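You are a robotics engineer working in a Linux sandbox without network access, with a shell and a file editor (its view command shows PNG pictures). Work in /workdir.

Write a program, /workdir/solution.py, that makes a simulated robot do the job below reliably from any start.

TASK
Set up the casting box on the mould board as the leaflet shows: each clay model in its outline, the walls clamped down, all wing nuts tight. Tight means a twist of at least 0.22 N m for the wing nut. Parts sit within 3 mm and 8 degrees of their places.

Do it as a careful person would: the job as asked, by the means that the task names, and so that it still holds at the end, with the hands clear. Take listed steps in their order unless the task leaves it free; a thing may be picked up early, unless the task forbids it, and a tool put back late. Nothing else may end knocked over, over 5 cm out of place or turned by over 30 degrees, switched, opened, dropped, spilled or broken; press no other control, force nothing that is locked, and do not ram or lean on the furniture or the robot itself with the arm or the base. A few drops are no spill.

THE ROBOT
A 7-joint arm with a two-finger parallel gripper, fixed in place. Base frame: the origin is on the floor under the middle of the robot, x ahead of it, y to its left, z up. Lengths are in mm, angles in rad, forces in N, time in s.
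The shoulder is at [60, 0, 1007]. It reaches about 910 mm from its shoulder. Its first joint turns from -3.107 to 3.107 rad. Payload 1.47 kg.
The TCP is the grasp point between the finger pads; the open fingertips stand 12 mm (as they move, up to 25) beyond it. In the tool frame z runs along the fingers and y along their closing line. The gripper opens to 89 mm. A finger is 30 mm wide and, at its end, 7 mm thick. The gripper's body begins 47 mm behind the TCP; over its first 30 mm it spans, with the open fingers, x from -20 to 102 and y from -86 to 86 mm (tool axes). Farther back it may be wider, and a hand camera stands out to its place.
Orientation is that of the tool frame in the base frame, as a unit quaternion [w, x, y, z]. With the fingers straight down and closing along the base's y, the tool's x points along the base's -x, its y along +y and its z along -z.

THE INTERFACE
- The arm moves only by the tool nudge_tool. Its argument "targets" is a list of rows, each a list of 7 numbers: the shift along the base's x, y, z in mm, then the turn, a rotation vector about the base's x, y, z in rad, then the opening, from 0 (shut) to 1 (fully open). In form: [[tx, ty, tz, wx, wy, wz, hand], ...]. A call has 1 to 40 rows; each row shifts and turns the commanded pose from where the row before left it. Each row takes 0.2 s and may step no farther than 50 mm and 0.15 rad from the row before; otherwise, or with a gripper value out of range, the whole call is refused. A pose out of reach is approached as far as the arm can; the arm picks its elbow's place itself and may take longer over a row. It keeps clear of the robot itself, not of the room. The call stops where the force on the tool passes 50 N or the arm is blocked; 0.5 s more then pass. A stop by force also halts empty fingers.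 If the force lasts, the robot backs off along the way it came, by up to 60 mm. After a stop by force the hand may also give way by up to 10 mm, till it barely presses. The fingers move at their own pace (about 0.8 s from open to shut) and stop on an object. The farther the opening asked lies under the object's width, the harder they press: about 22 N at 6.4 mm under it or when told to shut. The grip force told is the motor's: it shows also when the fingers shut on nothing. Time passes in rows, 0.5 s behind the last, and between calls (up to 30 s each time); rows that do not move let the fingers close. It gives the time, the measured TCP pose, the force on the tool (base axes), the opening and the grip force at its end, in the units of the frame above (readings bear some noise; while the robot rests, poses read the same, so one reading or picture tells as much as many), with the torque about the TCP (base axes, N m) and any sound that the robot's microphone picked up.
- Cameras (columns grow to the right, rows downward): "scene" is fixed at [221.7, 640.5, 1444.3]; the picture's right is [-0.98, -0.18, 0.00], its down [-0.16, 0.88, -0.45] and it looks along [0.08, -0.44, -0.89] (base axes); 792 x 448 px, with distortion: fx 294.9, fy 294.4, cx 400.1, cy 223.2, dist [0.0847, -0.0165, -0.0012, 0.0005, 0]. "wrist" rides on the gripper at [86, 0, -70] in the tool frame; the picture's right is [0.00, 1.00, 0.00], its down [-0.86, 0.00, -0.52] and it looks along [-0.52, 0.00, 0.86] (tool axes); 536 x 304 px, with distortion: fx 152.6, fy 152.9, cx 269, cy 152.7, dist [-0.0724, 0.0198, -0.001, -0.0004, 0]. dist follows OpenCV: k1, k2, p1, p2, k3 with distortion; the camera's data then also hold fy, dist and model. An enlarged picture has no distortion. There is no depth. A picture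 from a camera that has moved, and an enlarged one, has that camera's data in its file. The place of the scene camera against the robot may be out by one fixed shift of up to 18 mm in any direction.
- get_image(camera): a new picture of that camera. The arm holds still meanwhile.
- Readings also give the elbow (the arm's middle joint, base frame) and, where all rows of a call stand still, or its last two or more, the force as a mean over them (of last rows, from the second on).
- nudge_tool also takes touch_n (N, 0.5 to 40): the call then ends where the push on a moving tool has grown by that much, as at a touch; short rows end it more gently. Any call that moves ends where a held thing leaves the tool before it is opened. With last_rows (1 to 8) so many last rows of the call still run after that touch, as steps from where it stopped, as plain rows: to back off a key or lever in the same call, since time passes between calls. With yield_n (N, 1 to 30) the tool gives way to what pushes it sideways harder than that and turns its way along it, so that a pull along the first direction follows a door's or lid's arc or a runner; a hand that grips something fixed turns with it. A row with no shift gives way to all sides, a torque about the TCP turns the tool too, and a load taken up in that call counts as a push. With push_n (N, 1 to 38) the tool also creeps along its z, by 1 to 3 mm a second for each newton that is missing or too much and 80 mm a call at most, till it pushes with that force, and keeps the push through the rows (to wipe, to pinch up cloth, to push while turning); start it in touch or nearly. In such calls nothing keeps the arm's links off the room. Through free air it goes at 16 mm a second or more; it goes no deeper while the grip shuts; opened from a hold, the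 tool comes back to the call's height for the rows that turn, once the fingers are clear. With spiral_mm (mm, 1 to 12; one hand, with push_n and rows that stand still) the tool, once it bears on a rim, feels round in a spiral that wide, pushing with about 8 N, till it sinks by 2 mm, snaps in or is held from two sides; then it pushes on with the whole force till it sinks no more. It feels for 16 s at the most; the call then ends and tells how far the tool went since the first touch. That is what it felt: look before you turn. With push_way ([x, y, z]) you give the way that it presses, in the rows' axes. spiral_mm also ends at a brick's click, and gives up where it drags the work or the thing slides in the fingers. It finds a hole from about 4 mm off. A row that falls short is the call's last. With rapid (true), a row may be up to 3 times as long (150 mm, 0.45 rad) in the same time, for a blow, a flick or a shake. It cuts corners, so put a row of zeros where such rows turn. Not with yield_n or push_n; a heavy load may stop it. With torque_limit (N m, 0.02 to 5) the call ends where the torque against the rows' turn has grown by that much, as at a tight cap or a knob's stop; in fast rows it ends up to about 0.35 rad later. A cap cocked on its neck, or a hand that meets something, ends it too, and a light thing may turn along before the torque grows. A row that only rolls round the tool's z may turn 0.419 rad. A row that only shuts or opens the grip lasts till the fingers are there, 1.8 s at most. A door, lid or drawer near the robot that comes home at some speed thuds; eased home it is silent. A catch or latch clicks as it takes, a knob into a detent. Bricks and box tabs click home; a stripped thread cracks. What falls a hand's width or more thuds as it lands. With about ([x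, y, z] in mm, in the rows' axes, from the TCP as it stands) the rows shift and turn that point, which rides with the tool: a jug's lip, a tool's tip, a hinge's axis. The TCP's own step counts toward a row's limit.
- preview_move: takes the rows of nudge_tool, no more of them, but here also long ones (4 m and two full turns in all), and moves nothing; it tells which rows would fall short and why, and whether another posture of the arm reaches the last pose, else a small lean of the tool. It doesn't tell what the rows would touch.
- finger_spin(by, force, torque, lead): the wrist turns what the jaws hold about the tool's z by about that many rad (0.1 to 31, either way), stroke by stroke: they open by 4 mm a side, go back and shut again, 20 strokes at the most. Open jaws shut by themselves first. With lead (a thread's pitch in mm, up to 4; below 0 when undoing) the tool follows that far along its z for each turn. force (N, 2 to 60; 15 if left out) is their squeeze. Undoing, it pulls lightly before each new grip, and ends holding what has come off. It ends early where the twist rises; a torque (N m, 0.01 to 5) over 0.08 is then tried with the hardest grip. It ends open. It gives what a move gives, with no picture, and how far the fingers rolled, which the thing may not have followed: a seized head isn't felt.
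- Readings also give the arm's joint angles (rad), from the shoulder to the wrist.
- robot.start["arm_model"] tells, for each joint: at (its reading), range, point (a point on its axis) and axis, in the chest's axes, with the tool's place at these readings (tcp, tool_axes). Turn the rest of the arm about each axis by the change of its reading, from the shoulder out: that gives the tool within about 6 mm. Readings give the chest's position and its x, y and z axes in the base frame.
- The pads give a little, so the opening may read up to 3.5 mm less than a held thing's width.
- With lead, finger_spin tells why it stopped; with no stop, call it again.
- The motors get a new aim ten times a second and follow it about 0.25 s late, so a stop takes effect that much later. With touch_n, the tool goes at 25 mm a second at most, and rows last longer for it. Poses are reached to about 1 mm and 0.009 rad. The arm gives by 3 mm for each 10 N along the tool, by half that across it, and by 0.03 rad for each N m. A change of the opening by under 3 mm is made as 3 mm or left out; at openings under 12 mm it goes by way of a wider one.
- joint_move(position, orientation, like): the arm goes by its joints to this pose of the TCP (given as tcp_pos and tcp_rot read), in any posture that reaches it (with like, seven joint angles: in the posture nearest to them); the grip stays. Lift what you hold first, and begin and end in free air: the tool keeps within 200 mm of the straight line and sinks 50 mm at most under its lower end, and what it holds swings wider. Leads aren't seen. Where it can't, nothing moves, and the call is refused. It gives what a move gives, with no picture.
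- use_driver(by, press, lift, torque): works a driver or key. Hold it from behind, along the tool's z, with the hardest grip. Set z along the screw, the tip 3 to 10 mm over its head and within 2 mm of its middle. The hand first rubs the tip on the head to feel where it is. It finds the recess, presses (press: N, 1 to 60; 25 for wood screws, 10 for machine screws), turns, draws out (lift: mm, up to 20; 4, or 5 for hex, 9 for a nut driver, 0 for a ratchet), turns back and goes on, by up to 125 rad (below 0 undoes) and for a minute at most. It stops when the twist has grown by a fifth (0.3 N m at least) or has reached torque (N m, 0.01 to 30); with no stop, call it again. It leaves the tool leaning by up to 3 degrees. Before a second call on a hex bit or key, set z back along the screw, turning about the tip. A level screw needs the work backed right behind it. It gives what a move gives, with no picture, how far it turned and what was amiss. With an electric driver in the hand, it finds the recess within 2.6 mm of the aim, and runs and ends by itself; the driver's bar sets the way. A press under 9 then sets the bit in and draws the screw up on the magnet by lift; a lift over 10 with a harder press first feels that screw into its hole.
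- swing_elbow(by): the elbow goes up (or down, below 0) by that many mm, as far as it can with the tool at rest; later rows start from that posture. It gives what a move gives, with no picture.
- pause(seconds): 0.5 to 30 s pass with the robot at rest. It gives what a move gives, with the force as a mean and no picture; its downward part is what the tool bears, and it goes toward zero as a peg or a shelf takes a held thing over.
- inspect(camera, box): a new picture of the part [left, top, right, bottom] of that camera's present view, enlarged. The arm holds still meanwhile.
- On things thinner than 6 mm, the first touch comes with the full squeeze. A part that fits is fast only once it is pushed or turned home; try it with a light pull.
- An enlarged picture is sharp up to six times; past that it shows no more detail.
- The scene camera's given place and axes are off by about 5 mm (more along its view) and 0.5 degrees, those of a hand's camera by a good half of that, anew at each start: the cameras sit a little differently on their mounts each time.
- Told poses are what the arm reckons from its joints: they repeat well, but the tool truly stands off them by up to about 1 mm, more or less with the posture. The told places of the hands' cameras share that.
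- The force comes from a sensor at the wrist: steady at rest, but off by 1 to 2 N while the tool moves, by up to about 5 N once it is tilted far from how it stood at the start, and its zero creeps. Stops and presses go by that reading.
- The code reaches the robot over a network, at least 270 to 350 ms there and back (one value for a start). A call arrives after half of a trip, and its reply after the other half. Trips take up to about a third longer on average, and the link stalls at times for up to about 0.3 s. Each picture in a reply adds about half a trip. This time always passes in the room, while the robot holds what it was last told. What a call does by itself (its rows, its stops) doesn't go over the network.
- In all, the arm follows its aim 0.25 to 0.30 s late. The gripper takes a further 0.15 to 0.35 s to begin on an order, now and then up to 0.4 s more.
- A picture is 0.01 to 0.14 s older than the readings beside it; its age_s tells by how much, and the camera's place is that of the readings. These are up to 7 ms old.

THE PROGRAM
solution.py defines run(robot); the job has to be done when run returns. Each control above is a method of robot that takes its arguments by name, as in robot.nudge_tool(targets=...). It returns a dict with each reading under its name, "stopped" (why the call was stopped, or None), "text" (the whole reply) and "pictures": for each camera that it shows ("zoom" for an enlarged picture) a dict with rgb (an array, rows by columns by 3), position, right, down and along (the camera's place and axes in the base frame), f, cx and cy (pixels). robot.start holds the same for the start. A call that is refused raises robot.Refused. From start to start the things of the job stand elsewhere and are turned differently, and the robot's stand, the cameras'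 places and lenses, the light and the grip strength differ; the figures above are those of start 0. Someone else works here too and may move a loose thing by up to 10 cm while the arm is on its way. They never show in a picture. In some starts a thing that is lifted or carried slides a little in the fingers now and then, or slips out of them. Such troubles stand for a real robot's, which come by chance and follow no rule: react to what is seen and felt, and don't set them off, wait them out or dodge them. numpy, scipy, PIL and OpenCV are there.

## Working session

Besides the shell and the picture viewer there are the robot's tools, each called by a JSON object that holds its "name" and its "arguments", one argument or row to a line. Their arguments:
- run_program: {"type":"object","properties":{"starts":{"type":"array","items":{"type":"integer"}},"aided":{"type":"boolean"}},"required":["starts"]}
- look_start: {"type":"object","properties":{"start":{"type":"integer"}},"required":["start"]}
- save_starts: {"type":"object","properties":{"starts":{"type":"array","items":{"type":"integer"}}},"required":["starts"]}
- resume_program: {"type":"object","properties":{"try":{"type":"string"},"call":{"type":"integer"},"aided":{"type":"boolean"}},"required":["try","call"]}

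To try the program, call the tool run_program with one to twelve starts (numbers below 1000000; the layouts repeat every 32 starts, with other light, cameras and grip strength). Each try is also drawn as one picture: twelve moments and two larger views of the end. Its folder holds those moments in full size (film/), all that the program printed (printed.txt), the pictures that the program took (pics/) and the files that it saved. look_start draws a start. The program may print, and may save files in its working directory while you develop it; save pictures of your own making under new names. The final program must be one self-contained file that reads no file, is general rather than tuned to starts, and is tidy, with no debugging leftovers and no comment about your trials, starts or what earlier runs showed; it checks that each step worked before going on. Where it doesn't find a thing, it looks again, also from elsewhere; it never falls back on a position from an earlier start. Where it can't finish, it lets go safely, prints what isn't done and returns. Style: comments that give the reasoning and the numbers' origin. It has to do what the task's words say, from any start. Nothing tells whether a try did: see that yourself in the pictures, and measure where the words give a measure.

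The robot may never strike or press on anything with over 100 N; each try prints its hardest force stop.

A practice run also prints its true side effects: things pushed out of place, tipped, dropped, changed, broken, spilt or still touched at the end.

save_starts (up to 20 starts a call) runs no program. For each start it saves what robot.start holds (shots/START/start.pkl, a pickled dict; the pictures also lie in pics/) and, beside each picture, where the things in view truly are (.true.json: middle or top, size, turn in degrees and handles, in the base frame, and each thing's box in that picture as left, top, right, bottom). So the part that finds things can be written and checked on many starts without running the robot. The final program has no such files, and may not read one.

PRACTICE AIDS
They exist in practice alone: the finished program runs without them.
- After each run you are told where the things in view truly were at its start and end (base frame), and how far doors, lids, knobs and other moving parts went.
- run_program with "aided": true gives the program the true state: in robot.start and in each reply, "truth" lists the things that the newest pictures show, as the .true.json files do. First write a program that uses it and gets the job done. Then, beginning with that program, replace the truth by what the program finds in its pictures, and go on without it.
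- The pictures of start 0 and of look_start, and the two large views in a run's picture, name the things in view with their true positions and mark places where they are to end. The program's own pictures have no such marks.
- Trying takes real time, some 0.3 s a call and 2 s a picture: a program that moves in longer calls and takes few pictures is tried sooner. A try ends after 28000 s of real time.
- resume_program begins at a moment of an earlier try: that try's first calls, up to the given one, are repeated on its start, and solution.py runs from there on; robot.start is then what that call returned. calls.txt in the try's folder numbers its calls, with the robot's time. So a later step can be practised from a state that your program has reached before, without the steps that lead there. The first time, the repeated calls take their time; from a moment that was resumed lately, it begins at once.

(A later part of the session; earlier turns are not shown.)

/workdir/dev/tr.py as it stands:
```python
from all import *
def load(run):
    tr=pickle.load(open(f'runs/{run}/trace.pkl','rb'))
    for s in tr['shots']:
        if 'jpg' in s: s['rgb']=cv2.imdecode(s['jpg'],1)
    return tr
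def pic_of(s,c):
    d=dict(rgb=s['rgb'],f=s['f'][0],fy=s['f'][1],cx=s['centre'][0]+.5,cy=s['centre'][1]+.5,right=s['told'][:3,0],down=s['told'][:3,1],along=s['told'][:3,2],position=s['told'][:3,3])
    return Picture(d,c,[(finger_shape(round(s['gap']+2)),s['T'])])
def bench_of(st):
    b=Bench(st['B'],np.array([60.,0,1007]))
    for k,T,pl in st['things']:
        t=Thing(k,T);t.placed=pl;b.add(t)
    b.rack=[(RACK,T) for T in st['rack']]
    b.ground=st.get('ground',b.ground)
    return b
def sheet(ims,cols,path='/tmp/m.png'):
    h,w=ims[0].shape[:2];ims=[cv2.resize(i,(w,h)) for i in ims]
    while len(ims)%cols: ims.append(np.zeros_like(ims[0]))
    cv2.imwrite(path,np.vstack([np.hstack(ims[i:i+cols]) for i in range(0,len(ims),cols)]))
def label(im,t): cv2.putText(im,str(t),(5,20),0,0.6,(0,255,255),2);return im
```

```bash
cd /workdir && cat dev/dbg.py dev/labc.py dev/chaos_part.py dev/lab_part.py dev/t_loc.py; df -h /workdir | tail -1
```

```text
# ---- development trace ----
import pickle,time as _time,traceback
np.set_printoptions(precision=1,suppress=True,linewidth=220)
_S=dict(calls=0,t=0,shots=[],job=None,states={},depth=0)
class _Spy:
    def __init__(s,r): s.r=r;s.start=r.start;s.Refused=r.Refused
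    def __getattr__(s,n):
        def f(**k):
            d=getattr(s.r,n)(**k);_S['calls']+=1;_S['t']=d.get('t',_S['t']);st=d.get('stopped');_S['truth']=d.get('truth')
            extra=[l for l in d['text'].split('\n') if any(w in l for w in('sound','heard','spiral','felt','short','reach','thud','crack','click'))]
            if n!='inspect' and (extra or (st and 'as much as was asked' not in st and 'by the amount asked' not in st) or 'push_n' in k): _log('  !',n,{a:b for a,b in k.items() if a!='targets'} if n=='nudge_tool' else '',(st or '')[:160],[e[:200] for e in extra if e[:30]!=(st or '')[:30]],'gap',d.get('finger_gap'),'F',d.get('force'))
            return d
        return f
def _log(*a):
    with open('log.txt','a') as f: print('%4d %4.0f'%(_S['calls'],_S['t']),*a,file=f)
def _d(A,B,axes=np.eye(3)): return difference(A,B,axes)*[1,1,1,57.3,57.3,57.3]
def _state(j): return dict(c=j.correction,B=j.bench.board,things=[(t.kind,t.T.copy(),t.placed) for t in j.bench.things],rack=[T for _,T in j.bench.rack],ground=cv2.convexHull(j.bench.ground.astype(np.float32))[:,0],mount=j.mount,ceiling=j.ceiling,aim=j.arm.aim,hand=j.arm.hand,pictures={k:{a:b for a,b in v.items() if a!='rgb'} for k,v in j.pictures.items()})
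def _wrap(name,after):
    f=getattr(Job,name)
    def g(s,*a,**k):
        pre=(s.hold,a[0].T.copy() if a and hasattr(a[0],'kind') else None);r=f(s,*a,**k);after(s,r,pre,*a,**k);return r
    setattr(Job,name,g)
_wrap('calibrate',lambda s,r,p,*a:_log('cal',s.correction[:3,3],np.degrees(rotvec(s.correction)).round(2).tolist(),s.bench.board[:3,3],'%.2f'%np.degrees(yaw_of(s.bench.board))))
_wrap('survey',lambda s,r,p,*a,**k:(_log('survey missing',s.missing()),_S['states'].setdefault('survey',_state(s))))
_wrap('locate',lambda s,r,p,t:_log('locate',t.kind,r,t.centre,'moved %.1f'%np.linalg.norm(t.T[:3,3]-p[1][:3,3]),'lean %.0f'%np.degrees(lean_of(t.T))+' ASKEW'*t.askew,'merit',_S.pop('merit',None),'r %.0f'%s.arm.radius(t.centre)))
_loc=Job.locate
def _locate(s,t):
    _S.setdefault('locates',[]).append((_S['calls'],s.bench.things.index(t),{k:v for k,v in _state(s).items() if k not in('pictures','ground')}));return _loc(s,t)
Job.locate=_locate
_wrap('pick',lambda s,r,p,t,g:_log('pick',t.kind,'w %.1f gap %.1f play %.1f'%(g.width,s.arm.gap,(g.gap-g.width)/2),'polar',s.arm.polar(g.T)[3:].round(2).tolist(),'J3 %.2f'%s.arm.joints[2]))
_wrap('measure_hold',lambda s,r,p:_log(' hold',_d(s.hold,p[0]),'sup %.2f'%r.support))
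_wrap('lower',lambda s,r,p,T,st,to:_log('  lower %.1f'%r,bool(s.arm.stopped),'err',_d(s.arm.T,s.arm.aim)[[0,1,5]].round(2).tolist()) if s.held else (_log('  lower(pick) %.1f'%r) if s.arm.stopped else None))
_wrap('seat',lambda s,r,p,g:_log(' seated',_d(s.arm.T@s.hold,g,g[:3,:3]),'F',s.arm.force))
_wrap('sits',lambda s,r,p,t,*a:_log(' sits',t.kind,r,_S.get('fit')))
_wrap('shove',lambda s,r,p,t:_log(' shove',t.kind,r,t.centre))
_wrap('take_anew',lambda s,r,p,*a:_log(' anew gap',s.arm.gap))
_wrap('set_aside',lambda s,r,p:_log(' aside',s.arm.T[:3,3]))
_wrap('stand_up',lambda s,r,p,n,g:_log(' stood',n.centre,s.arm.joints))
_wrap('screw_on',lambda s,r,p,pl:(_log('== screwed'),_S['states'].update({_S['calls']:_state(s)})))
_wrap('turn_nut',lambda s,r,p,n,a,pace,**k:_S.setdefault('tw',[]).append(('%.2f'%s.arm.torque[2] if abs(a)<1 else '|' if r else '~')) if k.get('torque_limit')!=SNUG else _log('  turn %.2f'%a,r,'z %.2f'%(n.T[2,3]-s.bench.board[2,3]-66),'tcp %.1f'%(s.arm.T[2,3]-s.bench.board[2,3]),'gap',s.arm.gap,'F',s.arm.force,'M %.2f'%s.arm.torque[2]))
_wrap('reach_nut',lambda s,r,p,n:_log('reach nut z %.2f'%(n.T[2,3]-s.bench.board[2,3]-66),_d(n.T,p[1]),'M %.2f'%s.arm.torque[2]))
_wrap('tighten',lambda s,r,p,pl,*a:(_log('== tight',a,'z %.2f'%(s.bench.part_at('nut',pl).T[2,3]-s.bench.board[2,3]-66),'twists',' '.join(_S.pop('tw',[]))),_S['states'].update({_S['calls']:_state(s)})))
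def _inst(s,r,p,k,pl):
    if _S['calls'] not in _S['states']:
        _S['states'][_S['calls']]=_state(s)
        if r: _log('== installed',k)
_wrap('install',_inst)
def _look(s,pic,p,pts): _S['shots'].append(dict(call=_S['calls'],jpg=cv2.imencode('.jpg',pic.rgb,[cv2.IMWRITE_JPEG_QUALITY,92,cv2.IMWRITE_JPEG_SAMPLING_FACTOR,cv2.IMWRITE_JPEG_SAMPLING_FACTOR_444])[1],truth=_S.get('truth'),f=pic.f,centre=pic.centre,told=pic.told,T=s.arm.T,gap=s.arm.gap,hold=s.hold if s.held else None,kind=s.held and s.held.kind))
_wrap('look',_look)
_find=Search.find
def _f(s,*a,**k):
    r=_find(s,*a,**k);_S['merit']=sorted(_S.get('merit',[])+[round(float(x[0]),2) for x in r])[::-1][:2];return r
Search.find=_f
_refine=refine
def refine(sh,T,*a,**k):
    r=_refine(sh,T,*a,**k);_S['fit']='%s sup %.2f'%(_d(r.T,T),r.support);return r
_F=Failed.__init__
def _fi(s,*a): _F(s,*a);_log('  FAILED',*a)
Failed.__init__=_fi
_run=run
def run(robot):
    try: _run(_Spy(robot))
    finally:
        _log('end, cpu %.0f'%_time.process_time());pickle.dump(dict(locates=_S.get('locates'),shots=_S['shots'],states=_S['states']),open('trace.pkl','wb'))


# ---- practice only ----
def _persist(self,step,*arguments):
    trouble=None;fails=0
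    for _ in range(8):
        try:
            if trouble:
                self.clear_hand();trouble=None
            if step(*arguments): return
        except Failed as failure:
            trouble=failure;fails+=('slipped' not in str(failure))+4*('to be found' in str(failure))
            if fails>3: break
    raise trouble or Failed('too many steps')
Job.persist=_persist
_NAME={'long wall':'long mould','short wall':'short mould'}
def _strays(j,kind):
    return [t for t in (_S.get('truth') or []) if _NAME.get(kind,kind) in t['name'] and not any(o.kind==kind and np.linalg.norm(o.centre-t['centre'])<9 for o in j.bench.things)]
def _find_once(self,kind,near):
    b=self.bench
    for thing in sorted(b.loose(kind),key=lambda t:(t is not _S.get('last'),len(t.bad_grasps)//2,not upright(t),np.linalg.norm(t.centre-near)))[:1]:
        _S['last']=thing
        if self.locate(thing):
            tr=[t for t in (_S.get('truth') or []) if _NAME.get(kind,kind) in t['name']]
            if tr:
                t=min(tr,key=lambda t:np.linalg.norm(thing.centre-t['centre']))
                if t['tilt']>2 and kind!='nut' or thing.askew or np.linalg.norm(thing.centre-t['centre'])>5: _log('   truth',t['centre'],t['tilt'],t['foot_top_z'])
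            return thing
    raise Failed(f'no {kind} is to be found')
Job.find=_find_once
def _lost(j,kind,e):
    _log('CHAOS LOST',kind,e);print('LOST',kind,e);t=_S['last']
    with contextlib.suppress(Failed):
        j.clear_hand()
    if t in j.bench.things and not t.placed: j.bench.things.remove(t)
    with contextlib.suppress(Failed):
        j.go_to_view(t.centre,300);j.look(box(t.shape.vertices,t.T,250));s=_strays(j,kind)
        if not s: j.arm.robot.get_image(camera='scene');s=_strays(j,kind)
        for x in sorted(s,key=lambda x:np.linalg.norm(t.centre-x['centre']))[:1]:
            c=np.array(x['centre']);_log('   stray',apply(inv(j.bench.board),c),x['tilt'],x['foot_top_z'],'away %.0f'%np.linalg.norm(c-t.centre))
            if c[2]>700:
                j.bench.clutter.append((Shape([(rect(-x['size'][0]/2,x['size'][0]/2,-20,20),0,x['foot_top_z'][1]-740)],step=50),flat(*c[:2],740,np.radians(x['yaw']))))
                j.go_to_view(c,210 if t.long else 150);j.look(box(t.shape.vertices,flat(*c,np.radians(x['yaw'])),40))
def _try(j,kind,place):
    try: j.persist(j.install,kind,place);return True
    except Failed as e: _lost(j,kind,e);return False
def _begin(robot):
    j=Job(robot);_S['rng']=np.random.default_rng(int(abs(j.pictures['wrist']['rgb'].astype(int).sum()))%100000)
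    j.find_board()
    for tiles in TILES:
        if j.missing(): j.survey(tiles)
    return j
_C=dict(armed=None,done=[])
_travel0=Job.travel
def _travel(s,T):
    if s.held and np.linalg.norm(T[:2,3]-s.arm.T[:2,3])>60:
        if sum(t is s.held for t in _C['done'])<_MAX and _S['rng'].random()<_P.get(s.held.kind,_P['model']): _C['armed']=s;_C['done'].append(s.held)
    try: return _travel0(s,T)
    finally: _C['armed']=None
Job.travel=_travel
_rows0=Arm.rows
def _rows(a,steps,gaps=None,**o):
    j=_C['armed']
    if j is None or gaps: return _rows0(a,steps,gaps,**o)
    _C['armed']=None
    k=int(_S['rng'].integers(0,max(1,len(steps)-3)))
    steps=steps[:k+4]; g=a.gap+14
    _rows0(a,steps,[0]*k+[g]*(len(steps)-k))
    _rows0(a,[STILL]*2,[0]*2)
    a.stopped='the held thing left the tool'; a.aim=a.T
    _log('CHAOS drop',j.held.kind,'row',k,'at',apply(inv(j.bench.board),a.T[:3,3]))
Arm.rows=_rows
def _run(robot):
    j=_begin(robot);ok=True
    for kind in KIT:
        if kind==_STOP or kind=='bar' and not ok: return
        for place in KIT[kind]:
            if not _try(j,kind,place) and kind not in MODELS:
                ok=False
                if kind in('washer','nut') and j.bench.loose(kind): _try(j,kind,place)
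            if not j.bench.loose(kind): break
        if kind=='washer': KIT['nut']=[p for p in KIT['nut'] if j.bench.part_at('washer',p)]
def _run(robot):
    j=_begin(robot);rng=_S['rng'];c=j.bench.board[:3,3]
    chosen=list(rng.permutation(list(MODELS))[:3])
    for name in sorted(MODELS,key=lambda n:n in chosen):
        if name in chosen:
            try:
                t=j.find(name,c);T=t.T;t.T=t.T@pose((0,0,17),(0,np.pi,0))
                g=j.choose(t,[Grasp(t,l,w,-3,(0,-HEAD_START)) for l,w in closing_lines(t)])
                if g: _log('LAB overturn',name);j.stand_up(t,g[0])
                else: t.T=T
            except Failed: j.clear_hand()
        _try(j,name,KIT[name][0])
    for t in sorted(j.bench.loose('washer'),key=lambda t:j.arm.radius(t.centre))[:1]:
        try:
            j.locate(t);g=j.choose(t,[Grasp(t,l,w,-7,(0,-HEAD_START+.05)) for l,w in closing_lines(t)])
            if g:
                _log('LAB washer');j.stand_up(t,g[0])
                for _ in range(3):
                    _S['last']=t;j.find('washer',c)
                    if upright(t): break
                    g=j.plan(t)
                    j.stand_up(t,g[0]) if g else j.make_way(t)
        except Failed as e: _lost(j,'washer',e)
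    for kind in ('long wall','short wall'):
        _try(j,kind,KIT[kind][0])
        try:
            t=j.find(kind,c);j.pick(t,j.plan(t)[0]);a=j.arm
            def poses_at(spot):
                swing=a.polar(flat(*spot)@FINGERS_DOWN)[0]-a.polar(a.T)[0]
                return filter(j.reaches,(flat(*spot,swing+turn)@pose(turn=rotvec(a.T)) for turn in (0,.5,-.5,1,-1,1.5,-1.5)))
            T=next(itertools.chain(*(j.free_spots(poses_at,m) for m in (55,40,25))))
            j.travel(shifted(T,UP*25));T=T@pose((0,0,55))@pose(turn=(.25*rng.choice([-1,1]),0,0))@pose((0,0,-55))
            j.move(shifted(T,UP*3));_log('LAB topple',kind);j.release(35,60)
        except Failed: j.clear_hand()
        _try(j,kind,KIT[kind][1])
"""python3 dev/t_loc.py RUN... : replays the recorded locates; prints those that disagree with the truth"""
from tr import *
NAME={'long wall':'long mould','short wall':'short mould'}
class Out(Exception): pass
class RJ(Job):
    def __init__(s,st,shots):
        s.bench=bench_of(st);s.c=st['c'];s.shots=shots;s.n=0
        class A:
            def polar(a,T): return np.zeros(6)
        s.arm=A()
    def go_to_view(s,*a,**k): pass
    def look(s,p):
        if s.n>=len(s.shots): raise Out
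        s.n+=1;return pic_of(s.shots[s.n-1],s.c)
_find=Search.find;M=[]
def _f(s,*a,**k):
    r=_find(s,*a,**k);M.extend((round(float(x[0]),2),round(apply(x[1],SHAPES[a[0]].middle)[2]),round(np.degrees(lean_of(x[1])))) for x in r);return r
Search.find=_f
def cases(run):
    tr=load(run);L=tr['locates']
    for i,(call,idx,st) in enumerate(L):
        nxt=L[i+1][0] if i+1<len(L) else 1e9
        shots=[];last=call
        for s in tr['shots']:
            if call<s['call']<=nxt and not s['kind'] and s['call']-last<=4 and len(shots)<4: shots.append(s);last=s['call']
        if shots: yield call,idx,st,shots
if __name__=='__main__':
  for run in sys.argv[1:]:
    n=0;t0=time.time()
    for call,idx,st,shots in cases(run):
        j=RJ(st,shots);t=j.bench.things[idx];M.clear();T0=t.T.copy();n+=1
        try: r=j.locate(t)
        except Out: r='out' if np.allclose(T0,t.T) else 'wide'
        tru=[x for s in shots for x in (s.get('truth') or []) if NAME.get(t.kind,t.kind) in x['name']]
        x=min(tru,key=lambda x:np.linalg.norm(t.centre-x['centre'])) if tru else None
        lean=np.degrees(lean_of(t.T));d=np.linalg.norm(t.centre-x['centre']) if x else 0
        dt=abs(lean-x['tilt']) if x else 0
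        if t.kind in('washer','bar'): dt=min(dt,abs(180-lean-x['tilt'])) if x else 0
        if r in(False,'out') or d>4.5 or dt>12 or t.askew: print(run,call,t.kind,r,'ASKEW'*t.askew,j.n,len(shots),t.centre.round(),round(lean),x and (x['centre'],x['tilt']),sorted(set(M))[::-1][:3])
    print(run,n,'%.0fs'%(time.time()-t0))
/dev/vda        252G  2.1G   80G   3% /
```

```bash
cd /workdir && cat dev/dbg.py dev/labc.py dev/chaos_part.py > dev/chaos.py; echo "_P={'model':0,'long wall':0,'short wall':0,'bar':0,'washer':0.7,'nut':0.65};_MAX=2;_STOP=None" >> dev/chaos.py; sh mk.sh chaos; cat dev/ev.py dev/lh.sh dev/lg.sh dev/t_s.py dev/t_m.py dev/tr.py
```

```text
"""one line for each drop: what followed"""
import sys,re
for run in sys.argv[1:]:
    print('##',run);cur=None
    for l in open(f'runs/{run}/log.txt'):
        w=l.split()
        if len(w)<3 or not w[0].isdigit(): continue
        s=' '.join(w[2:]);s=re.sub(r'(\d)\.\d*([\], ])',r'\1\2',s) if 'CHAOS' in s or 'stray' in s or 'truth' in s else s
        if 'CHAOS drop' in s:
            if cur is None: cur=[w[0]]
            cur.append(re.sub(r'row \d+ at ','',s[11:]).replace('[ ','['))
        elif cur is None:
            if 'FAILED' in s: cur=[w[0],s[7:40]]
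        elif s.startswith('locate'):
            m=re.search(r'locate (.*) (True|False) \[.* (\d+)\.\d* *\].*lean (\d+)( ASKEW)? merit (\[([\d.]+))?',s)
            if m[7]: cur.append('%s(z%s l%s%s m%s)'%(m[1][0],m[3],m[4],'A'*bool(m[5]),m[7]) if m[2]=='True' else 'NOTFOUND m'+m[7])
        elif s.startswith('truth') and 'A m' in cur[-1]: cur.append('<%s t%s>'%(s.split()[3],s.split()[4]))
        elif 'FAILED' in s and not ('slipped' in s and '[' in cur[-1]): cur.append('F:'+s[7:].replace('the ','')[:20])
        elif s.split()[0] in('aside','stood','shove','anew'): cur.append(s.split()[0]+'-'*('False' in s))
        elif 'stray' in s: print(' '.join(cur),s);cur=None
        elif 'LOST' in s: cur.append('LOST')
        elif 'installed' in s: print(' '.join(cur),'OK');cur=None
    if cur: print(' '.join(cur))
# sh dev/lh.sh RUN FROM TO : very compact log
awk -v a=$2 -v b=$3 '$1>=a && $1<=b' runs/$1/log.txt | grep -vE " lower -?[0-9]| hold | seated | sits | cal |survey" | sed -E 's/^ *([0-9]+) +[0-9]+ /\1 /; s/ polar.*//; s/ r [0-9]+$//; s/(stood \[[^]]*\]).*/\1/; s/the commanded pose is now the measured one//; s/nudge_tool//; s/ +/ /g; s/([0-9][0-9])\.[0-9]([] ])/\1\2/g' | cut -c1-130
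# sh dev/lg.sh RUN FROM TO : compact log
awk -v a=$2 -v b=$3 '$1>=a && $1<=b' runs/$1/log.txt | cut -c1-170 | awk '/ lower -?[0-9]/{n++; printf "%s%s", $4, " "; next} {if(n)print ""; n=0; print}'
"""python3 dev/t_s.py run:call ... : the first picture at or after each call"""
from tr import *
ims=[];C={}
for a in sys.argv[1:]:
    run,c=a.split(':');tr=C.setdefault(run,None) or load(run.replace('.','_start'));C[run]=tr
    s=next(s for s in tr['shots'] if s['call']>=int(c));ims.append(label(s['rgb'][...,::-1].copy(),f"{run}:{s['call']}"))
sheet(ims,3)
from tr import *
run=sys.argv[1];a,b=map(int,sys.argv[2:4])
tr=load(run)
ims=[label(s['rgb'][...,::-1].copy(),s['call']) for s in tr['shots'] if a<=s['call']<=b]
print(len(ims))
sheet(ims[:12],3)
from all import *
def load(run):
    tr=pickle.load(open(f'runs/{run}/trace.pkl','rb'))
    for s in tr['shots']:
        if 'jpg' in s: s['rgb']=cv2.imdecode(s['jpg'],1)
    return tr
def pic_of(s,c):
    d=dict(rgb=s['rgb'],f=s['f'][0],fy=s['f'][1],cx=s['centre'][0]+.5,cy=s['centre'][1]+.5,right=s['told'][:3,0],down=s['told'][:3,1],along=s['told'][:3,2],position=s['told'][:3,3])
    return Picture(d,c,[(finger_shape(round(s['gap']+2)),s['T'])])
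def bench_of(st):
    b=Bench(st['B'],np.array([60.,0,1007]))
    for k,T,pl in st['things']:
        t=Thing(k,T);t.placed=pl;b.add(t)
    b.rack=[(RACK,T) for T in st['rack']]
    b.ground=st.get('ground',b.ground)
    return b
def sheet(ims,cols,path='/tmp/m.png'):
    h,w=ims[0].shape[:2];ims=[cv2.resize(i,(w,h)) for i in ims]
    while len(ims)%cols: ims.append(np.zeros_like(ims[0]))
    cv2.imwrite(path,np.vstack([np.hstack(ims[i:i+cols]) for i in range(0,len(ims),cols)]))
def label(im,t): cv2.putText(im,str(t),(5,20),0,0.6,(0,255,255),2);return im
```

{"name": "run_program", "arguments": {
  "starts": [48,49,50,51,64,65],
  "aided": true
}}

```text
start 48: the program ran to its end; ended at 1361 s after 555 calls; force stops 0; side effects: none; picture: runs/030_start48/film.png
truly, at the start (base frame, mm): owl model middle [505.0, 83.0, 749.0], turned 137.0 degrees; bear model middle [537.0, 22.0, 749.0], turned 63.0 degrees; pig model middle [316.0, 129.0, 748.0], turned 35.0 degrees; paw model middle [760.0, 119.0, 748.0], turned 21.0 degrees; heart model middle [677.0, -71.0, 748.0], turned -102.0 degrees; leaf model middle [623.0, -126.0, 748.0], turned 92.0 degrees; long mould wall middle [163.0, 487.0, 772.0], turned -48.0 degrees; short mould wall middle [95.0, 426.0, 772.0], turned -48.0 degrees; clamp bar middle [231.0, 580.0, 746.0], turned 140.0 degrees; long mould wall middle [197.0, 518.0, 772.0], turned -48.0 degrees; short mould wall middle [129.0, 456.0, 772.0], turned -48.0 degrees; clamp bar middle [278.0, 665.0, 746.0], turned -47.0 degrees; thick washer middle [638.0, 203.0, 744.0], turned 83.0 degrees; thick washer middle [807.0, 184.0, 744.0], turned -134.0 degrees; thick washer middle [458.0, 53.0, 744.0], turned 149.0 degrees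; thick washer middle [669.0, 83.0, 744.0], turned 62.0 degrees
truly, at the end (base frame, mm): owl model middle [397.0, 342.0, 767.0], turned -45.0 degrees; bear model middle [561.0, 418.0, 749.0], turned -99.0 degrees; pig model middle [483.0, 256.0, 766.0], turned -45.0 degrees; paw model middle [353.0, 297.0, 766.0], turned -44.0 degrees; heart model middle [394.0, 252.0, 766.0], turned -45.0 degrees; leaf model middle [437.0, 211.0, 766.0], turned 135.0 degrees; long mould wall middle [366.0, 225.0, 778.0], turned 135.0 degrees; short mould wall middle [346.0, 347.0, 778.0], turned -135.0 degrees; clamp bar middle [488.0, 205.0, 810.0], turned 45.0 degrees; long mould wall middle [468.0, 327.0, 778.0], turned 135.0 degrees; short mould wall middle [488.0, 205.0, 778.0], turned -135.0 degrees; clamp bar middle [347.0, 347.0, 810.0], turned -135.0 degrees; thick washer middle [430.0, 431.0, 820.0], turned 33.0 degrees; thick washer middle [405.0, 122.0, 820.0], turned -96.0 degrees; thick washer middle [263.0, 264.0, 820.0], turned -159.0 degrees; thick washer middle [571.0, 289.0, 820.0], turned 115.0 degrees
LOST nut the arm didn't arrive: it fell short
LOST nut no nut is to be found

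start 49: the program ran to its end; ended at 1433 s after 598 calls; force stops 0; side effects: mb washer on the floor; picture: runs/030_start49/film.png
truly, at the start (base frame, mm): owl model middle [440.0, -434.0, 749.0], turned 171.0 degrees; bear model middle [319.0, -187.0, 749.0], turned 159.0 degrees; pig model middle [475.0, -693.0, 748.0], turned -109.0 degrees; paw model middle [472.0, -553.0, 748.0], turned 88.0 degrees; heart model middle [350.0, -505.0, 748.0], turned -21.0 degrees; leaf model middle [606.0, -433.0, 748.0], turned -37.0 degrees; long mould wall middle [467.0, 194.0, 772.0], turned -99.0 degrees; short mould wall middle [376.0, 209.0, 772.0], turned -99.0 degrees; clamp bar middle [683.0, 228.0, 746.0], turned 91.0 degrees; long mould wall middle [512.0, 186.0, 772.0], turned -99.0 degrees; short mould wall middle [421.0, 201.0, 772.0], turned -99.0 degrees; clamp bar middle [577.0, 143.0, 746.0], turned -91.0 degrees; thick washer middle [659.0, -258.0, 744.0], turned 78.0 degrees; thick washer middle [429.0, -355.0, 744.0], turned -75.0 degrees; thick washer middle [344.0, -592.0, 744.0], turned -46.0 degrees; thick washer middle [653.0, -326.0, 744.0], turned 14.0 degrees
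truly, at the end (base frame, mm): owl model middle [522.0, -90.0, 767.0], turned -90.0 degrees; bear model middle [523.0, -150.0, 767.0], turned -90.0 degrees; pig model middle [523.0, -210.0, 766.0], turned -90.0 degrees; paw model middle [459.0, -90.0, 766.0], turned -90.0 degrees; heart model middle [457.0, -150.0, 766.0], turned -91.0 degrees; leaf model middle [458.0, -209.0, 766.0], turned -90.0 degrees; long mould wall middle [419.0, -149.0, 778.0], turned 90.0 degrees; short mould wall middle [491.0, -50.0, 778.0], turned 180.0 degrees; clamp bar middle [491.0, -50.0, 810.0], turned 0.0 degrees; long mould wall middle [563.0, -150.0, 778.0], turned 90.0 degrees; short mould wall middle [491.0, -250.0, 778.0], turned 180.0 degrees; clamp bar middle [490.0, -250.0, 810.0], turned -180.0 degrees; thick washer middle [608.0, -49.0, 820.0], turned -18.0 degrees; thick washer middle [609.0, -250.0, 820.0], turned -81.0 degrees; thick washer middle [463.0, -268.0, 762.0], turned 53.0 degrees; wing nut middle [646.0, -43.0, 750.0], turned -142.0 degrees
LOST washer the jaws shut to 0 mm, the washer measures 8
LOST washer the washer can't be taken where it lies
LOST nut no nut is to be found

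start 50: the program ran to its end; ended at 1449 s after 627 calls; force stops 0; side effects: mb washer on the floor; picture: runs/030_start50/film.png
truly, at the start (base frame, mm): owl model middle [216.0, 307.0, 749.0], turned 124.0 degrees; bear model middle [342.0, 18.0, 749.0], turned 102.0 degrees; pig model middle [356.0, -58.0, 748.0], turned 124.0 degrees; paw model middle [310.0, -178.0, 748.0], turned -180.0 degrees; heart model middle [574.0, 93.0, 748.0], turned -171.0 degrees; leaf model middle [249.0, -60.0, 748.0], turned -152.0 degrees; long mould wall middle [331.0, 579.0, 772.0], turned -108.0 degrees; short mould wall middle [244.0, 607.0, 772.0], turned -108.0 degrees; clamp bar middle [458.0, 547.0, 746.0], turned -92.0 degrees; long mould wall middle [375.0, 565.0, 772.0], turned -108.0 degrees; short mould wall middle [287.0, 593.0, 772.0], turned -108.0 degrees; clamp bar middle [637.0, 521.0, 746.0], turned 171.0 degrees; thick washer middle [580.0, 199.0, 744.0], turned 66.0 degrees; thick washer middle [517.0, -38.0, 744.0], turned 71.0 degrees; thick washer middle [350.0, -248.0, 744.0], turned 47.0 degrees; thick washer middle [605.0, -187.0, 744.0], turned 29.0 degrees
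truly, at the end (base frame, mm): owl model middle [423.0, 310.0, 767.0], turned -90.0 degrees; bear model middle [422.0, 251.0, 767.0], turned -90.0 degrees; pig model middle [423.0, 190.0, 766.0], turned -90.0 degrees; paw model middle [359.0, 310.0, 766.0], turned -90.0 degrees; heart model middle [357.0, 250.0, 766.0], turned -90.0 degrees; leaf model middle [358.0, 190.0, 766.0], turned -90.0 degrees; long mould wall middle [318.0, 250.0, 778.0], turned -90.0 degrees; short mould wall middle [391.0, 350.0, 778.0], turned -180.0 degrees; clamp bar middle [390.0, 149.0, 810.0], turned -180.0 degrees; long mould wall middle [462.0, 250.0, 778.0], turned -90.0 degrees; short mould wall middle [391.0, 150.0, 778.0], turned -180.0 degrees; clamp bar middle [391.0, 350.0, 810.0], turned -180.0 degrees; thick washer middle [508.0, 350.0, 820.0], turned 55.0 degrees; thick washer middle [342.0, 266.0, 768.0], turned -154.0 degrees; thick washer middle [508.0, 150.0, 820.0], turned -159.0 degrees; wing nut middle [508.0, 350.0, 832.0], turned 46.0 degrees
LOST washer the jaws shut to 0 mm, the washer measures 22
LOST washer there is no free place for the camera

start 51: the program ran to its end; ended at 1655 s after 680 calls; force stops 0; side effects: none; picture: runs/030_start51/film.png
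truly, at the start (base frame, mm): owl model middle [448.0, -343.0, 749.0], turned 65.0 degrees; bear model middle [572.0, -473.0, 749.0], turned 102.0 degrees; pig model middle [627.0, -280.0, 748.0], turned -17.0 degrees; paw model middle [355.0, -338.0, 748.0], turned 82.0 degrees; heart model middle [277.0, -164.0, 748.0], turned 8.0 degrees; leaf model middle [300.0, -240.0, 748.0], turned -5.0 degrees; long mould wall middle [386.0, 285.0, 772.0], turned -93.0 degrees; short mould wall middle [294.0, 290.0, 772.0], turned -93.0 degrees; clamp bar middle [489.0, 282.0, 746.0], turned 88.0 degrees; long mould wall middle [432.0, 283.0, 772.0], turned -93.0 degrees; short mould wall middle [340.0, 288.0, 772.0], turned -93.0 degrees; clamp bar middle [602.0, 254.0, 746.0], turned 77.0 degrees; thick washer middle [700.0, -408.0, 744.0], turned -100.0 degrees; thick washer middle [462.0, -261.0, 744.0], turned 8.0 degrees; thick washer middle [475.0, -417.0, 744.0], turned 180.0 degrees; thick washer middle [329.0, -509.0, 744.0], turned 111.0 degrees
truly, at the end (base frame, mm): owl model middle [473.0, 10.0, 767.0], turned -90.0 degrees; bear model middle [473.0, -49.0, 767.0], turned -90.0 degrees; pig model middle [472.0, -110.0, 766.0], turned -90.0 degrees; paw model middle [408.0, 9.0, 766.0], turned -90.0 degrees; heart model middle [407.0, -50.0, 766.0], turned -90.0 degrees; leaf model middle [408.0, -110.0, 766.0], turned 90.0 degrees; long mould wall middle [368.0, -50.0, 778.0], turned 90.0 degrees; short mould wall middle [440.0, 50.0, 778.0], turned -180.0 degrees; clamp bar middle [441.0, -150.0, 810.0], turned 0.0 degrees; long mould wall middle [512.0, -50.0, 778.0], turned 90.0 degrees; short mould wall middle [440.0, -150.0, 778.0], turned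 -180.0 degrees; clamp bar middle [441.0, 49.0, 810.0], turned 0.0 degrees; thick washer middle [553.0, -135.0, 762.0], turned 133.0 degrees; thick washer middle [558.0, 50.0, 820.0], turned 49.0 degrees; thick washer middle [558.0, -150.0, 820.0], turned 176.0 degrees; thick washer middle [391.0, -16.0, 762.0], turned -94.0 degrees
LOST washer the washer can't be taken where it lies
LOST washer the washer can't be taken where it lies
LOST nut no nut is to be found
LOST nut too many steps
LOST nut a finger met something on the way down to the nut

start 64: the program ran to its end; ended at 1494 s after 610 calls; force stops 0; side effects: none; picture: runs/030_start64/film.png
truly, at the start (base frame, mm): owl model middle [584.0, 12.0, 749.0], turned 142.0 degrees; bear model middle [745.0, -110.0, 749.0], turned -47.0 degrees; pig model middle [723.0, -30.0, 748.0], turned -159.0 degrees; paw model middle [540.0, 106.0, 748.0], turned 149.0 degrees; heart model middle [720.0, 152.0, 748.0], turned 90.0 degrees; leaf model middle [812.0, 155.0, 748.0], turned 11.0 degrees; long mould wall middle [217.0, 506.0, 772.0], turned -22.0 degrees; short mould wall middle [183.0, 421.0, 772.0], turned -22.0 degrees; clamp bar middle [394.0, 695.0, 746.0], turned -40.0 degrees; long mould wall middle [234.0, 549.0, 772.0], turned -22.0 degrees; short mould wall middle [200.0, 464.0, 772.0], turned -22.0 degrees; clamp bar middle [328.0, 671.0, 746.0], turned -42.0 degrees; thick washer middle [601.0, 162.0, 744.0], turned -74.0 degrees; thick washer middle [631.0, -85.0, 744.0], turned 66.0 degrees; thick washer middle [663.0, 25.0, 744.0], turned -113.0 degrees; thick washer middle [816.0, 2.0, 744.0], turned -112.0 degrees
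truly, at the end (base frame, mm): owl model middle [433.0, 376.0, 767.0], turned -45.0 degrees; bear model middle [476.0, 334.0, 767.0], turned -45.0 degrees; pig model middle [517.0, 292.0, 766.0], turned -45.0 degrees; paw model middle [388.0, 331.0, 766.0], turned -46.0 degrees; heart model middle [429.0, 287.0, 766.0], turned -45.0 degrees; leaf model middle [472.0, 247.0, 766.0], turned -46.0 degrees; long mould wall middle [504.0, 362.0, 778.0], turned 135.0 degrees; short mould wall middle [524.0, 240.0, 778.0], turned -135.0 degrees; clamp bar middle [382.0, 382.0, 810.0], turned -135.0 degrees; long mould wall middle [402.0, 260.0, 778.0], turned 135.0 degrees; short mould wall middle [383.0, 382.0, 778.0], turned -135.0 degrees; clamp bar middle [524.0, 240.0, 810.0], turned 45.0 degrees; thick washer middle [466.0, 465.0, 820.0], turned 151.0 degrees; thick washer middle [298.0, 298.0, 820.0], turned 6.0 degrees; thick washer middle [606.0, 324.0, 820.0], turned -65.0 degrees; thick washer middle [441.0, 157.0, 820.0], turned 35.0 degrees
LOST nut no nut is to be found

start 65: the program ran to its end; ended at 539 s after 219 calls; force stops 0; side effects: none; picture: runs/030_start65/film.png
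truly, at the start (base frame, mm): owl model middle [416.0, 81.0, 749.0], turned -141.0 degrees; bear model middle [699.0, 56.0, 749.0], turned -72.0 degrees; pig model middle [630.0, 213.0, 748.0], turned -163.0 degrees; paw model middle [499.0, 238.0, 748.0], turned 119.0 degrees; heart model middle [736.0, 243.0, 748.0], turned -163.0 degrees; leaf model middle [612.0, 296.0, 748.0], turned -153.0 degrees; long mould wall middle [84.0, 565.0, 772.0], turned -50.0 degrees; short mould wall middle [13.0, 505.0, 772.0], turned -50.0 degrees; clamp bar middle [377.0, 601.0, 746.0], turned -48.0 degrees; long mould wall middle [119.0, 594.0, 772.0], turned -50.0 degrees; short mould wall middle [49.0, 535.0, 772.0], turned -50.0 degrees; clamp bar middle [178.0, 629.0, 746.0], turned 133.0 degrees; thick washer middle [523.0, -2.0, 744.0], turned -139.0 degrees; thick washer middle [286.0, 170.0, 744.0], turned -63.0 degrees; thick washer middle [342.0, 110.0, 744.0], turned 162.0 degrees; thick washer middle [695.0, 149.0, 744.0], turned -140.0 degrees
truly, at the end (base frame, mm): owl model middle [327.0, 412.0, 767.0], turned -45.0 degrees; bear model middle [369.0, 370.0, 767.0], turned -45.0 degrees; pig model middle [411.0, 327.0, 766.0], turned -45.0 degrees; paw model middle [282.0, 367.0, 766.0], turned -44.0 degrees; heart model middle [322.0, 323.0, 766.0], turned -45.0 degrees; leaf model middle [367.0, 281.0, 766.0], turned 135.0 degrees; long mould wall middle [295.0, 296.0, 778.0], turned -45.0 degrees; short mould wall middle [13.0, 505.0, 772.0], turned -50.0 degrees; clamp bar middle [377.0, 601.0, 746.0], turned -48.0 degrees; long mould wall middle [397.0, 398.0, 778.0], turned -45.0 degrees; short mould wall middle [49.0, 535.0, 772.0], turned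 -50.0 degrees; clamp bar middle [178.0, 629.0, 746.0], turned 133.0 degrees; thick washer middle [523.0, -2.0, 744.0], turned -139.0 degrees; thick washer middle [286.0, 170.0, 744.0], turned -63.0 degrees; thick washer middle [342.0, 110.0, 744.0], turned 162.0 degrees; thick washer middle [695.0, 149.0, 744.0], turned -140.0 degrees
LOST short wall the jaws shut to 0 mm, the short wall measures 52
LOST short wall the short wall can't be taken where it lies
```

```bash
cd /workdir && python3 dev/ev.py 030_start48 030_start49 030_start50 030_start51 030_start64 030_start65 | cut -c1-520
```

```text
## 030_start48
215 washer [208 105 122] w(z744 l0 m1.28) washer [146 119 122] w(z751 l90 m1.06) stood w(z744 l0 m1.28) OK
304 washer [280 119 37 ] w(z751 l90 m1.26) washer [318 104 108] w(z744 l0 m1.27) OK
346 nut [168 104 129] n(z747 l123 m1.14) aside n(z747 l123 m1.15) nut [186 178 111] F:arm didn't arrive: i F:arm didn't arrive: i F:arm didn't arrive: i F:arm didn't arrive: i LOST n(z750 l0 m1.1) F:a finger met somethi n(z750 l0 m1.14) OK
440 nut [117 109 124] n(z748 l90 m1.14) stood n(z750 l0 m1.14) OK
509 nut [-41 -59 123] n(z763 l82A m0.96) aside NOTFOUND m0.91 F:no nut is to be foun LOST
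## 030_start49
233 washer [38 161 122] w(z743 l0 m1.26) washer [-100 118 122] w(z761 l0 m1.2) OK
279 washer [175 163 122] w(z743 l0 m1.26) washer [99 118 122] w(z826 l90 m1.05) F:jaws shut to 0 mm, w w(z768 l90 m1.08) F:jaws shut to 0 mm, w w(z768 l90 m1.19) F:jaws shut to 0 mm, w w(z768 l90 m1.2) F:jaws shut to 0 mm, w LOST stray [ 13 -1496 -746] 90 [-3, 25] away 1619
362 washer [100 118 122] w(z819 l0 m1.13) OK
389 washer [68 -45 122] w(z761 l0 m1.13) shove- n(z747 l90 m1.17) aside w(z761 l0 m1.07) shove- F:washer can't be take w(z761 l0 m1.1) shove- F:washer can't be take w(z761 l0 m1.05) shove- F:washer can't be take w(z761 l0 m1.05) shove- F:washer can't be take LOST stray [118 -27 4] 0 [758, 766] away 0
468 nut [-114 209 114] n(z748 l88A m0.96) nut [-22 198 45] n(z747 l90 m1.14) stood n(z750 l0 m1.1) OK
531 no nut is to be found LOST n(z747 l90 m1.1) nut [262 -55 115] n(z750 l0 m0.97) nut [100 118 124] n(z747 l90 m1.07) stood n(z750 l0 m1.06) OK
## 030_start50
74 the jaws shut to 0 mm, the pig me p(z745 l0 m1.37) OK
260 washer [-1 171 122] w(z743 l0 m1.27) washer [2 167 122] w(z743 l0 m1.06) OK
311 washer [99 118 122] w(z768 l90 m1.0) shove- F:jaws shut to 0 mm, w w(z826 l90 m1.03) F:jaws shut to 0 mm, w w(z826 l90 m1.07) F:jaws shut to 0 mm, w w(z826 l90 m1.13) F:jaws shut to 0 mm, w LOST F:there is no free pla w(z743 l0 m1.22) washer [100 118 121] w(z768 l90 m1.01) shove- F:jaws shut to 0 mm, w w(z743 l0 m1.16) OK
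405 washer [127 48 122] w(z743 l0 m0.95) washer [-79 -85 122] w(z750 l90 m1.16) F:a finger met somethi F:arm didn't arrive: i F:there is no free pla F:there is no free pla LOST F:there is no free pla n(z747 l90 m1.19) aside n(z747 l90 m1.18) aside n(z747 l90 m1.2) stood n(z750 l0 m1.12) nut [259 271 123] n(z750 l0 m1.06) aside n(z750 l0 m0.95) OK
566 nut [301 144 114] n(z747 l123 m0.97) nut [406 117 111] n(z747 l123 m1.15) stood n(z747 l90 m1.21) stood n(z750 l0 m1.12) OK
## 030_start51
95 the heart slipped out of the fing h(z745 l0 m1.21) OK
243 washer [99 118 122] w(z761 l0 m1.08) OK
271 washer [-46 -64 122] w(z761 l0 m1.14) shove- F:washer can't be take w(z761 l0 m1.09) shove- F:washer can't be take w(z761 l0 m1.13) shove- F:washer can't be take w(z761 l0 m1.12) shove- F:washer can't be take LOST stray [-34 -48 4] 180 [758, 766] away 1
319 washer [20 64 122] w(z769 l116A m1.04) <762] t180> F:jaws shut to 0 mm, w w(z768 l90 m1.05) F:jaws shut to 0 mm, w w(z768 l90 m1.15) F:jaws shut to 0 mm, w w(z750 l90 m1.08) shove- F:washer can't be take LOST stray [-34 -48 4] 180 [758, 766] away 346
421 nut [-28 211 115] n(z747 l90 m0.94) aside n(z747 l90 m1.0) nut [-233 218 114] NOTFOUND m0.89 F:no nut is to be foun LOST n(z747 l90 m1.03) stood n(z749 l0 m1.04) OK
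499 nut [231 100 115] n(z747 l90 m1.12) F:nut slipped out of f n(z747 l90 m1.04) nut [357 -55 115] n(z747 l90 m1.04) aside n(z747 l90 m1.22) F:nut slipped out of f n(z746 l123 m1.01) aside n(z746 l123 m1.19) F:nut slipped out of f n(z747 l90 m0.9) stood F:too many steps LOST n(z747 l90 m1.05) aside n(z747 l90 m1.06) nut [267 -39 115] n(z747 l90 m1.08) F:nut slipped out of f n(z749 l0 m1.01) F:a finger met somethi n(z749 l0 m1.09) F:a finger met somethi n(z749 l0 m1.08) F:a finger met somethi n(z749 l0 m1.13) F:a fi
## 030_start64
238 washer [-100 117 122] w(z762 l0 m1.17) OK
272 washer [205 68 122] w(z744 l0 m1.28) OK
303 washer [336 -111 122] w(z744 l0 m1.26) OK
333 washer [408 -30 41] w(z751 l90 m1.2) stood w(z744 l0 m1.28) OK
377 nut [171 116 114] n(z750 l0 m1.08) aside n(z750 l0 m0.99) nut [-8 129 124] NOTFOUND m0.82 F:no nut is to be foun LOST n(z748 l90 m1.14) aside n(z748 l90 m1.15) nut [255 -7 115] n(z750 l0 m1.16) nut [128 50 124] n(z747 l123 m1.21) stood n(z748 l90 m1.18) stood n(z750 l0 m1.13) OK
522 nut [190 114 38] n(z747 l123 m1.22) aside n(z747 l123 m1.19) stood n(z748 l90 m1.22) nut [262 -14 113] n(z750 l0 m1.04) OK
## 030_start65
159 the jaws shut to 0 mm, the short  s(z763 l90 m0.96) F:jaws shut to 0 mm, s s(z763 l90 m0.8) F:jaws shut to 0 mm, s s(z763 l90 m0.88) F:jaws shut to 0 mm, s LOST stray [-347 -123 13] 0 [746, 798] away 280
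200 the short wall can't be taken whe s(z772 l0 m1.25) F:short wall can't be  s(z772 l0 m1.25) F:short wall can't be  s(z772 l0 m1.26) F:short wall can't be  LOST stray [-347 -123 13] 0 [746, 798] away 1
```

```bash
cd /workdir && sh dev/lh.sh 030_start65 20 32; sh dev/lh.sh 030_start65 125 222; python3 dev/t_s.py 030.65:125 030.65:139 030.65:154 030.65:162 030.65:170 030.65:199
```

```text
127 pick long wall w 8.6 gap 8.8 play 7.0
134 == installed long wall
136 locate long wall True [ 83 563 772] moved 0.5 lean 0 merit [1.09, 0.94]
141 pick long wall w 8.6 gap 8.8 play 7.0
148 == installed long wall
154 locate short wall True [421 608 763. ] moved 106 lean 90 merit [0.86, 0.84]
154 locate short wall True [421 608 763. ] moved 54 lean 90 merit None
154 truth [49.0, 535.0, 772] 0 [746.0, 798]
159 FAILED the jaws shut to 0 mm, the short wall measures 52
168 locate short wall True [260 428 763. ] moved 106 lean 90 merit [0.96, 0.96]
168 locate short wall True [260 428 763. ] moved 268 lean 90 merit None
168 truth [49.0, 535.0, 772] 0 [746.0, 798]
173 FAILED the jaws shut to 0 mm, the short wall measures 52
177 locate short wall True [267 506 763. ] moved 118 lean 90 merit [0.8, 0.77]
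177 truth [49.0, 535.0, 772] 0 [746.0, 798]
182 FAILED the jaws shut to 0 mm, the short wall measures 52
186 locate short wall True [288 456 763. ] moved 104 lean 90 merit [0.88, 0.86]
186 truth [49.0, 535.0, 772] 0 [746.0, 798]
191 FAILED the jaws shut to 0 mm, the short wall measures 52
191 CHAOS LOST short wall the jaws shut to 0 mm, the short wall measures 52
195 stray [-347 -123. 13] 0 [746.0, 798] away 280
200 locate short wall True [ 12 504 772] moved 46 lean 0 merit [1.24, 1.09]
200 FAILED the short wall can't be taken where it lies
205 locate short wall True [ 13 504 772] moved 0.7 lean 0 merit [1.25, 1.23]
205 FAILED the short wall can't be taken where it lies
209 locate short wall True [ 12 504 772] moved 0.3 lean 0 merit [1.25, 1.22]
209 FAILED the short wall can't be taken where it lies
213 locate short wall True [ 12 504 772] moved 0.0 lean 0 merit [1.26, 1.23]
213 FAILED the short wall can't be taken where it lies
213 CHAOS LOST short wall the short wall can't be taken where it lies
217 stray [-347 -123. 13] 0 [746.0, 798] away 1
219 end, cpu 67
```

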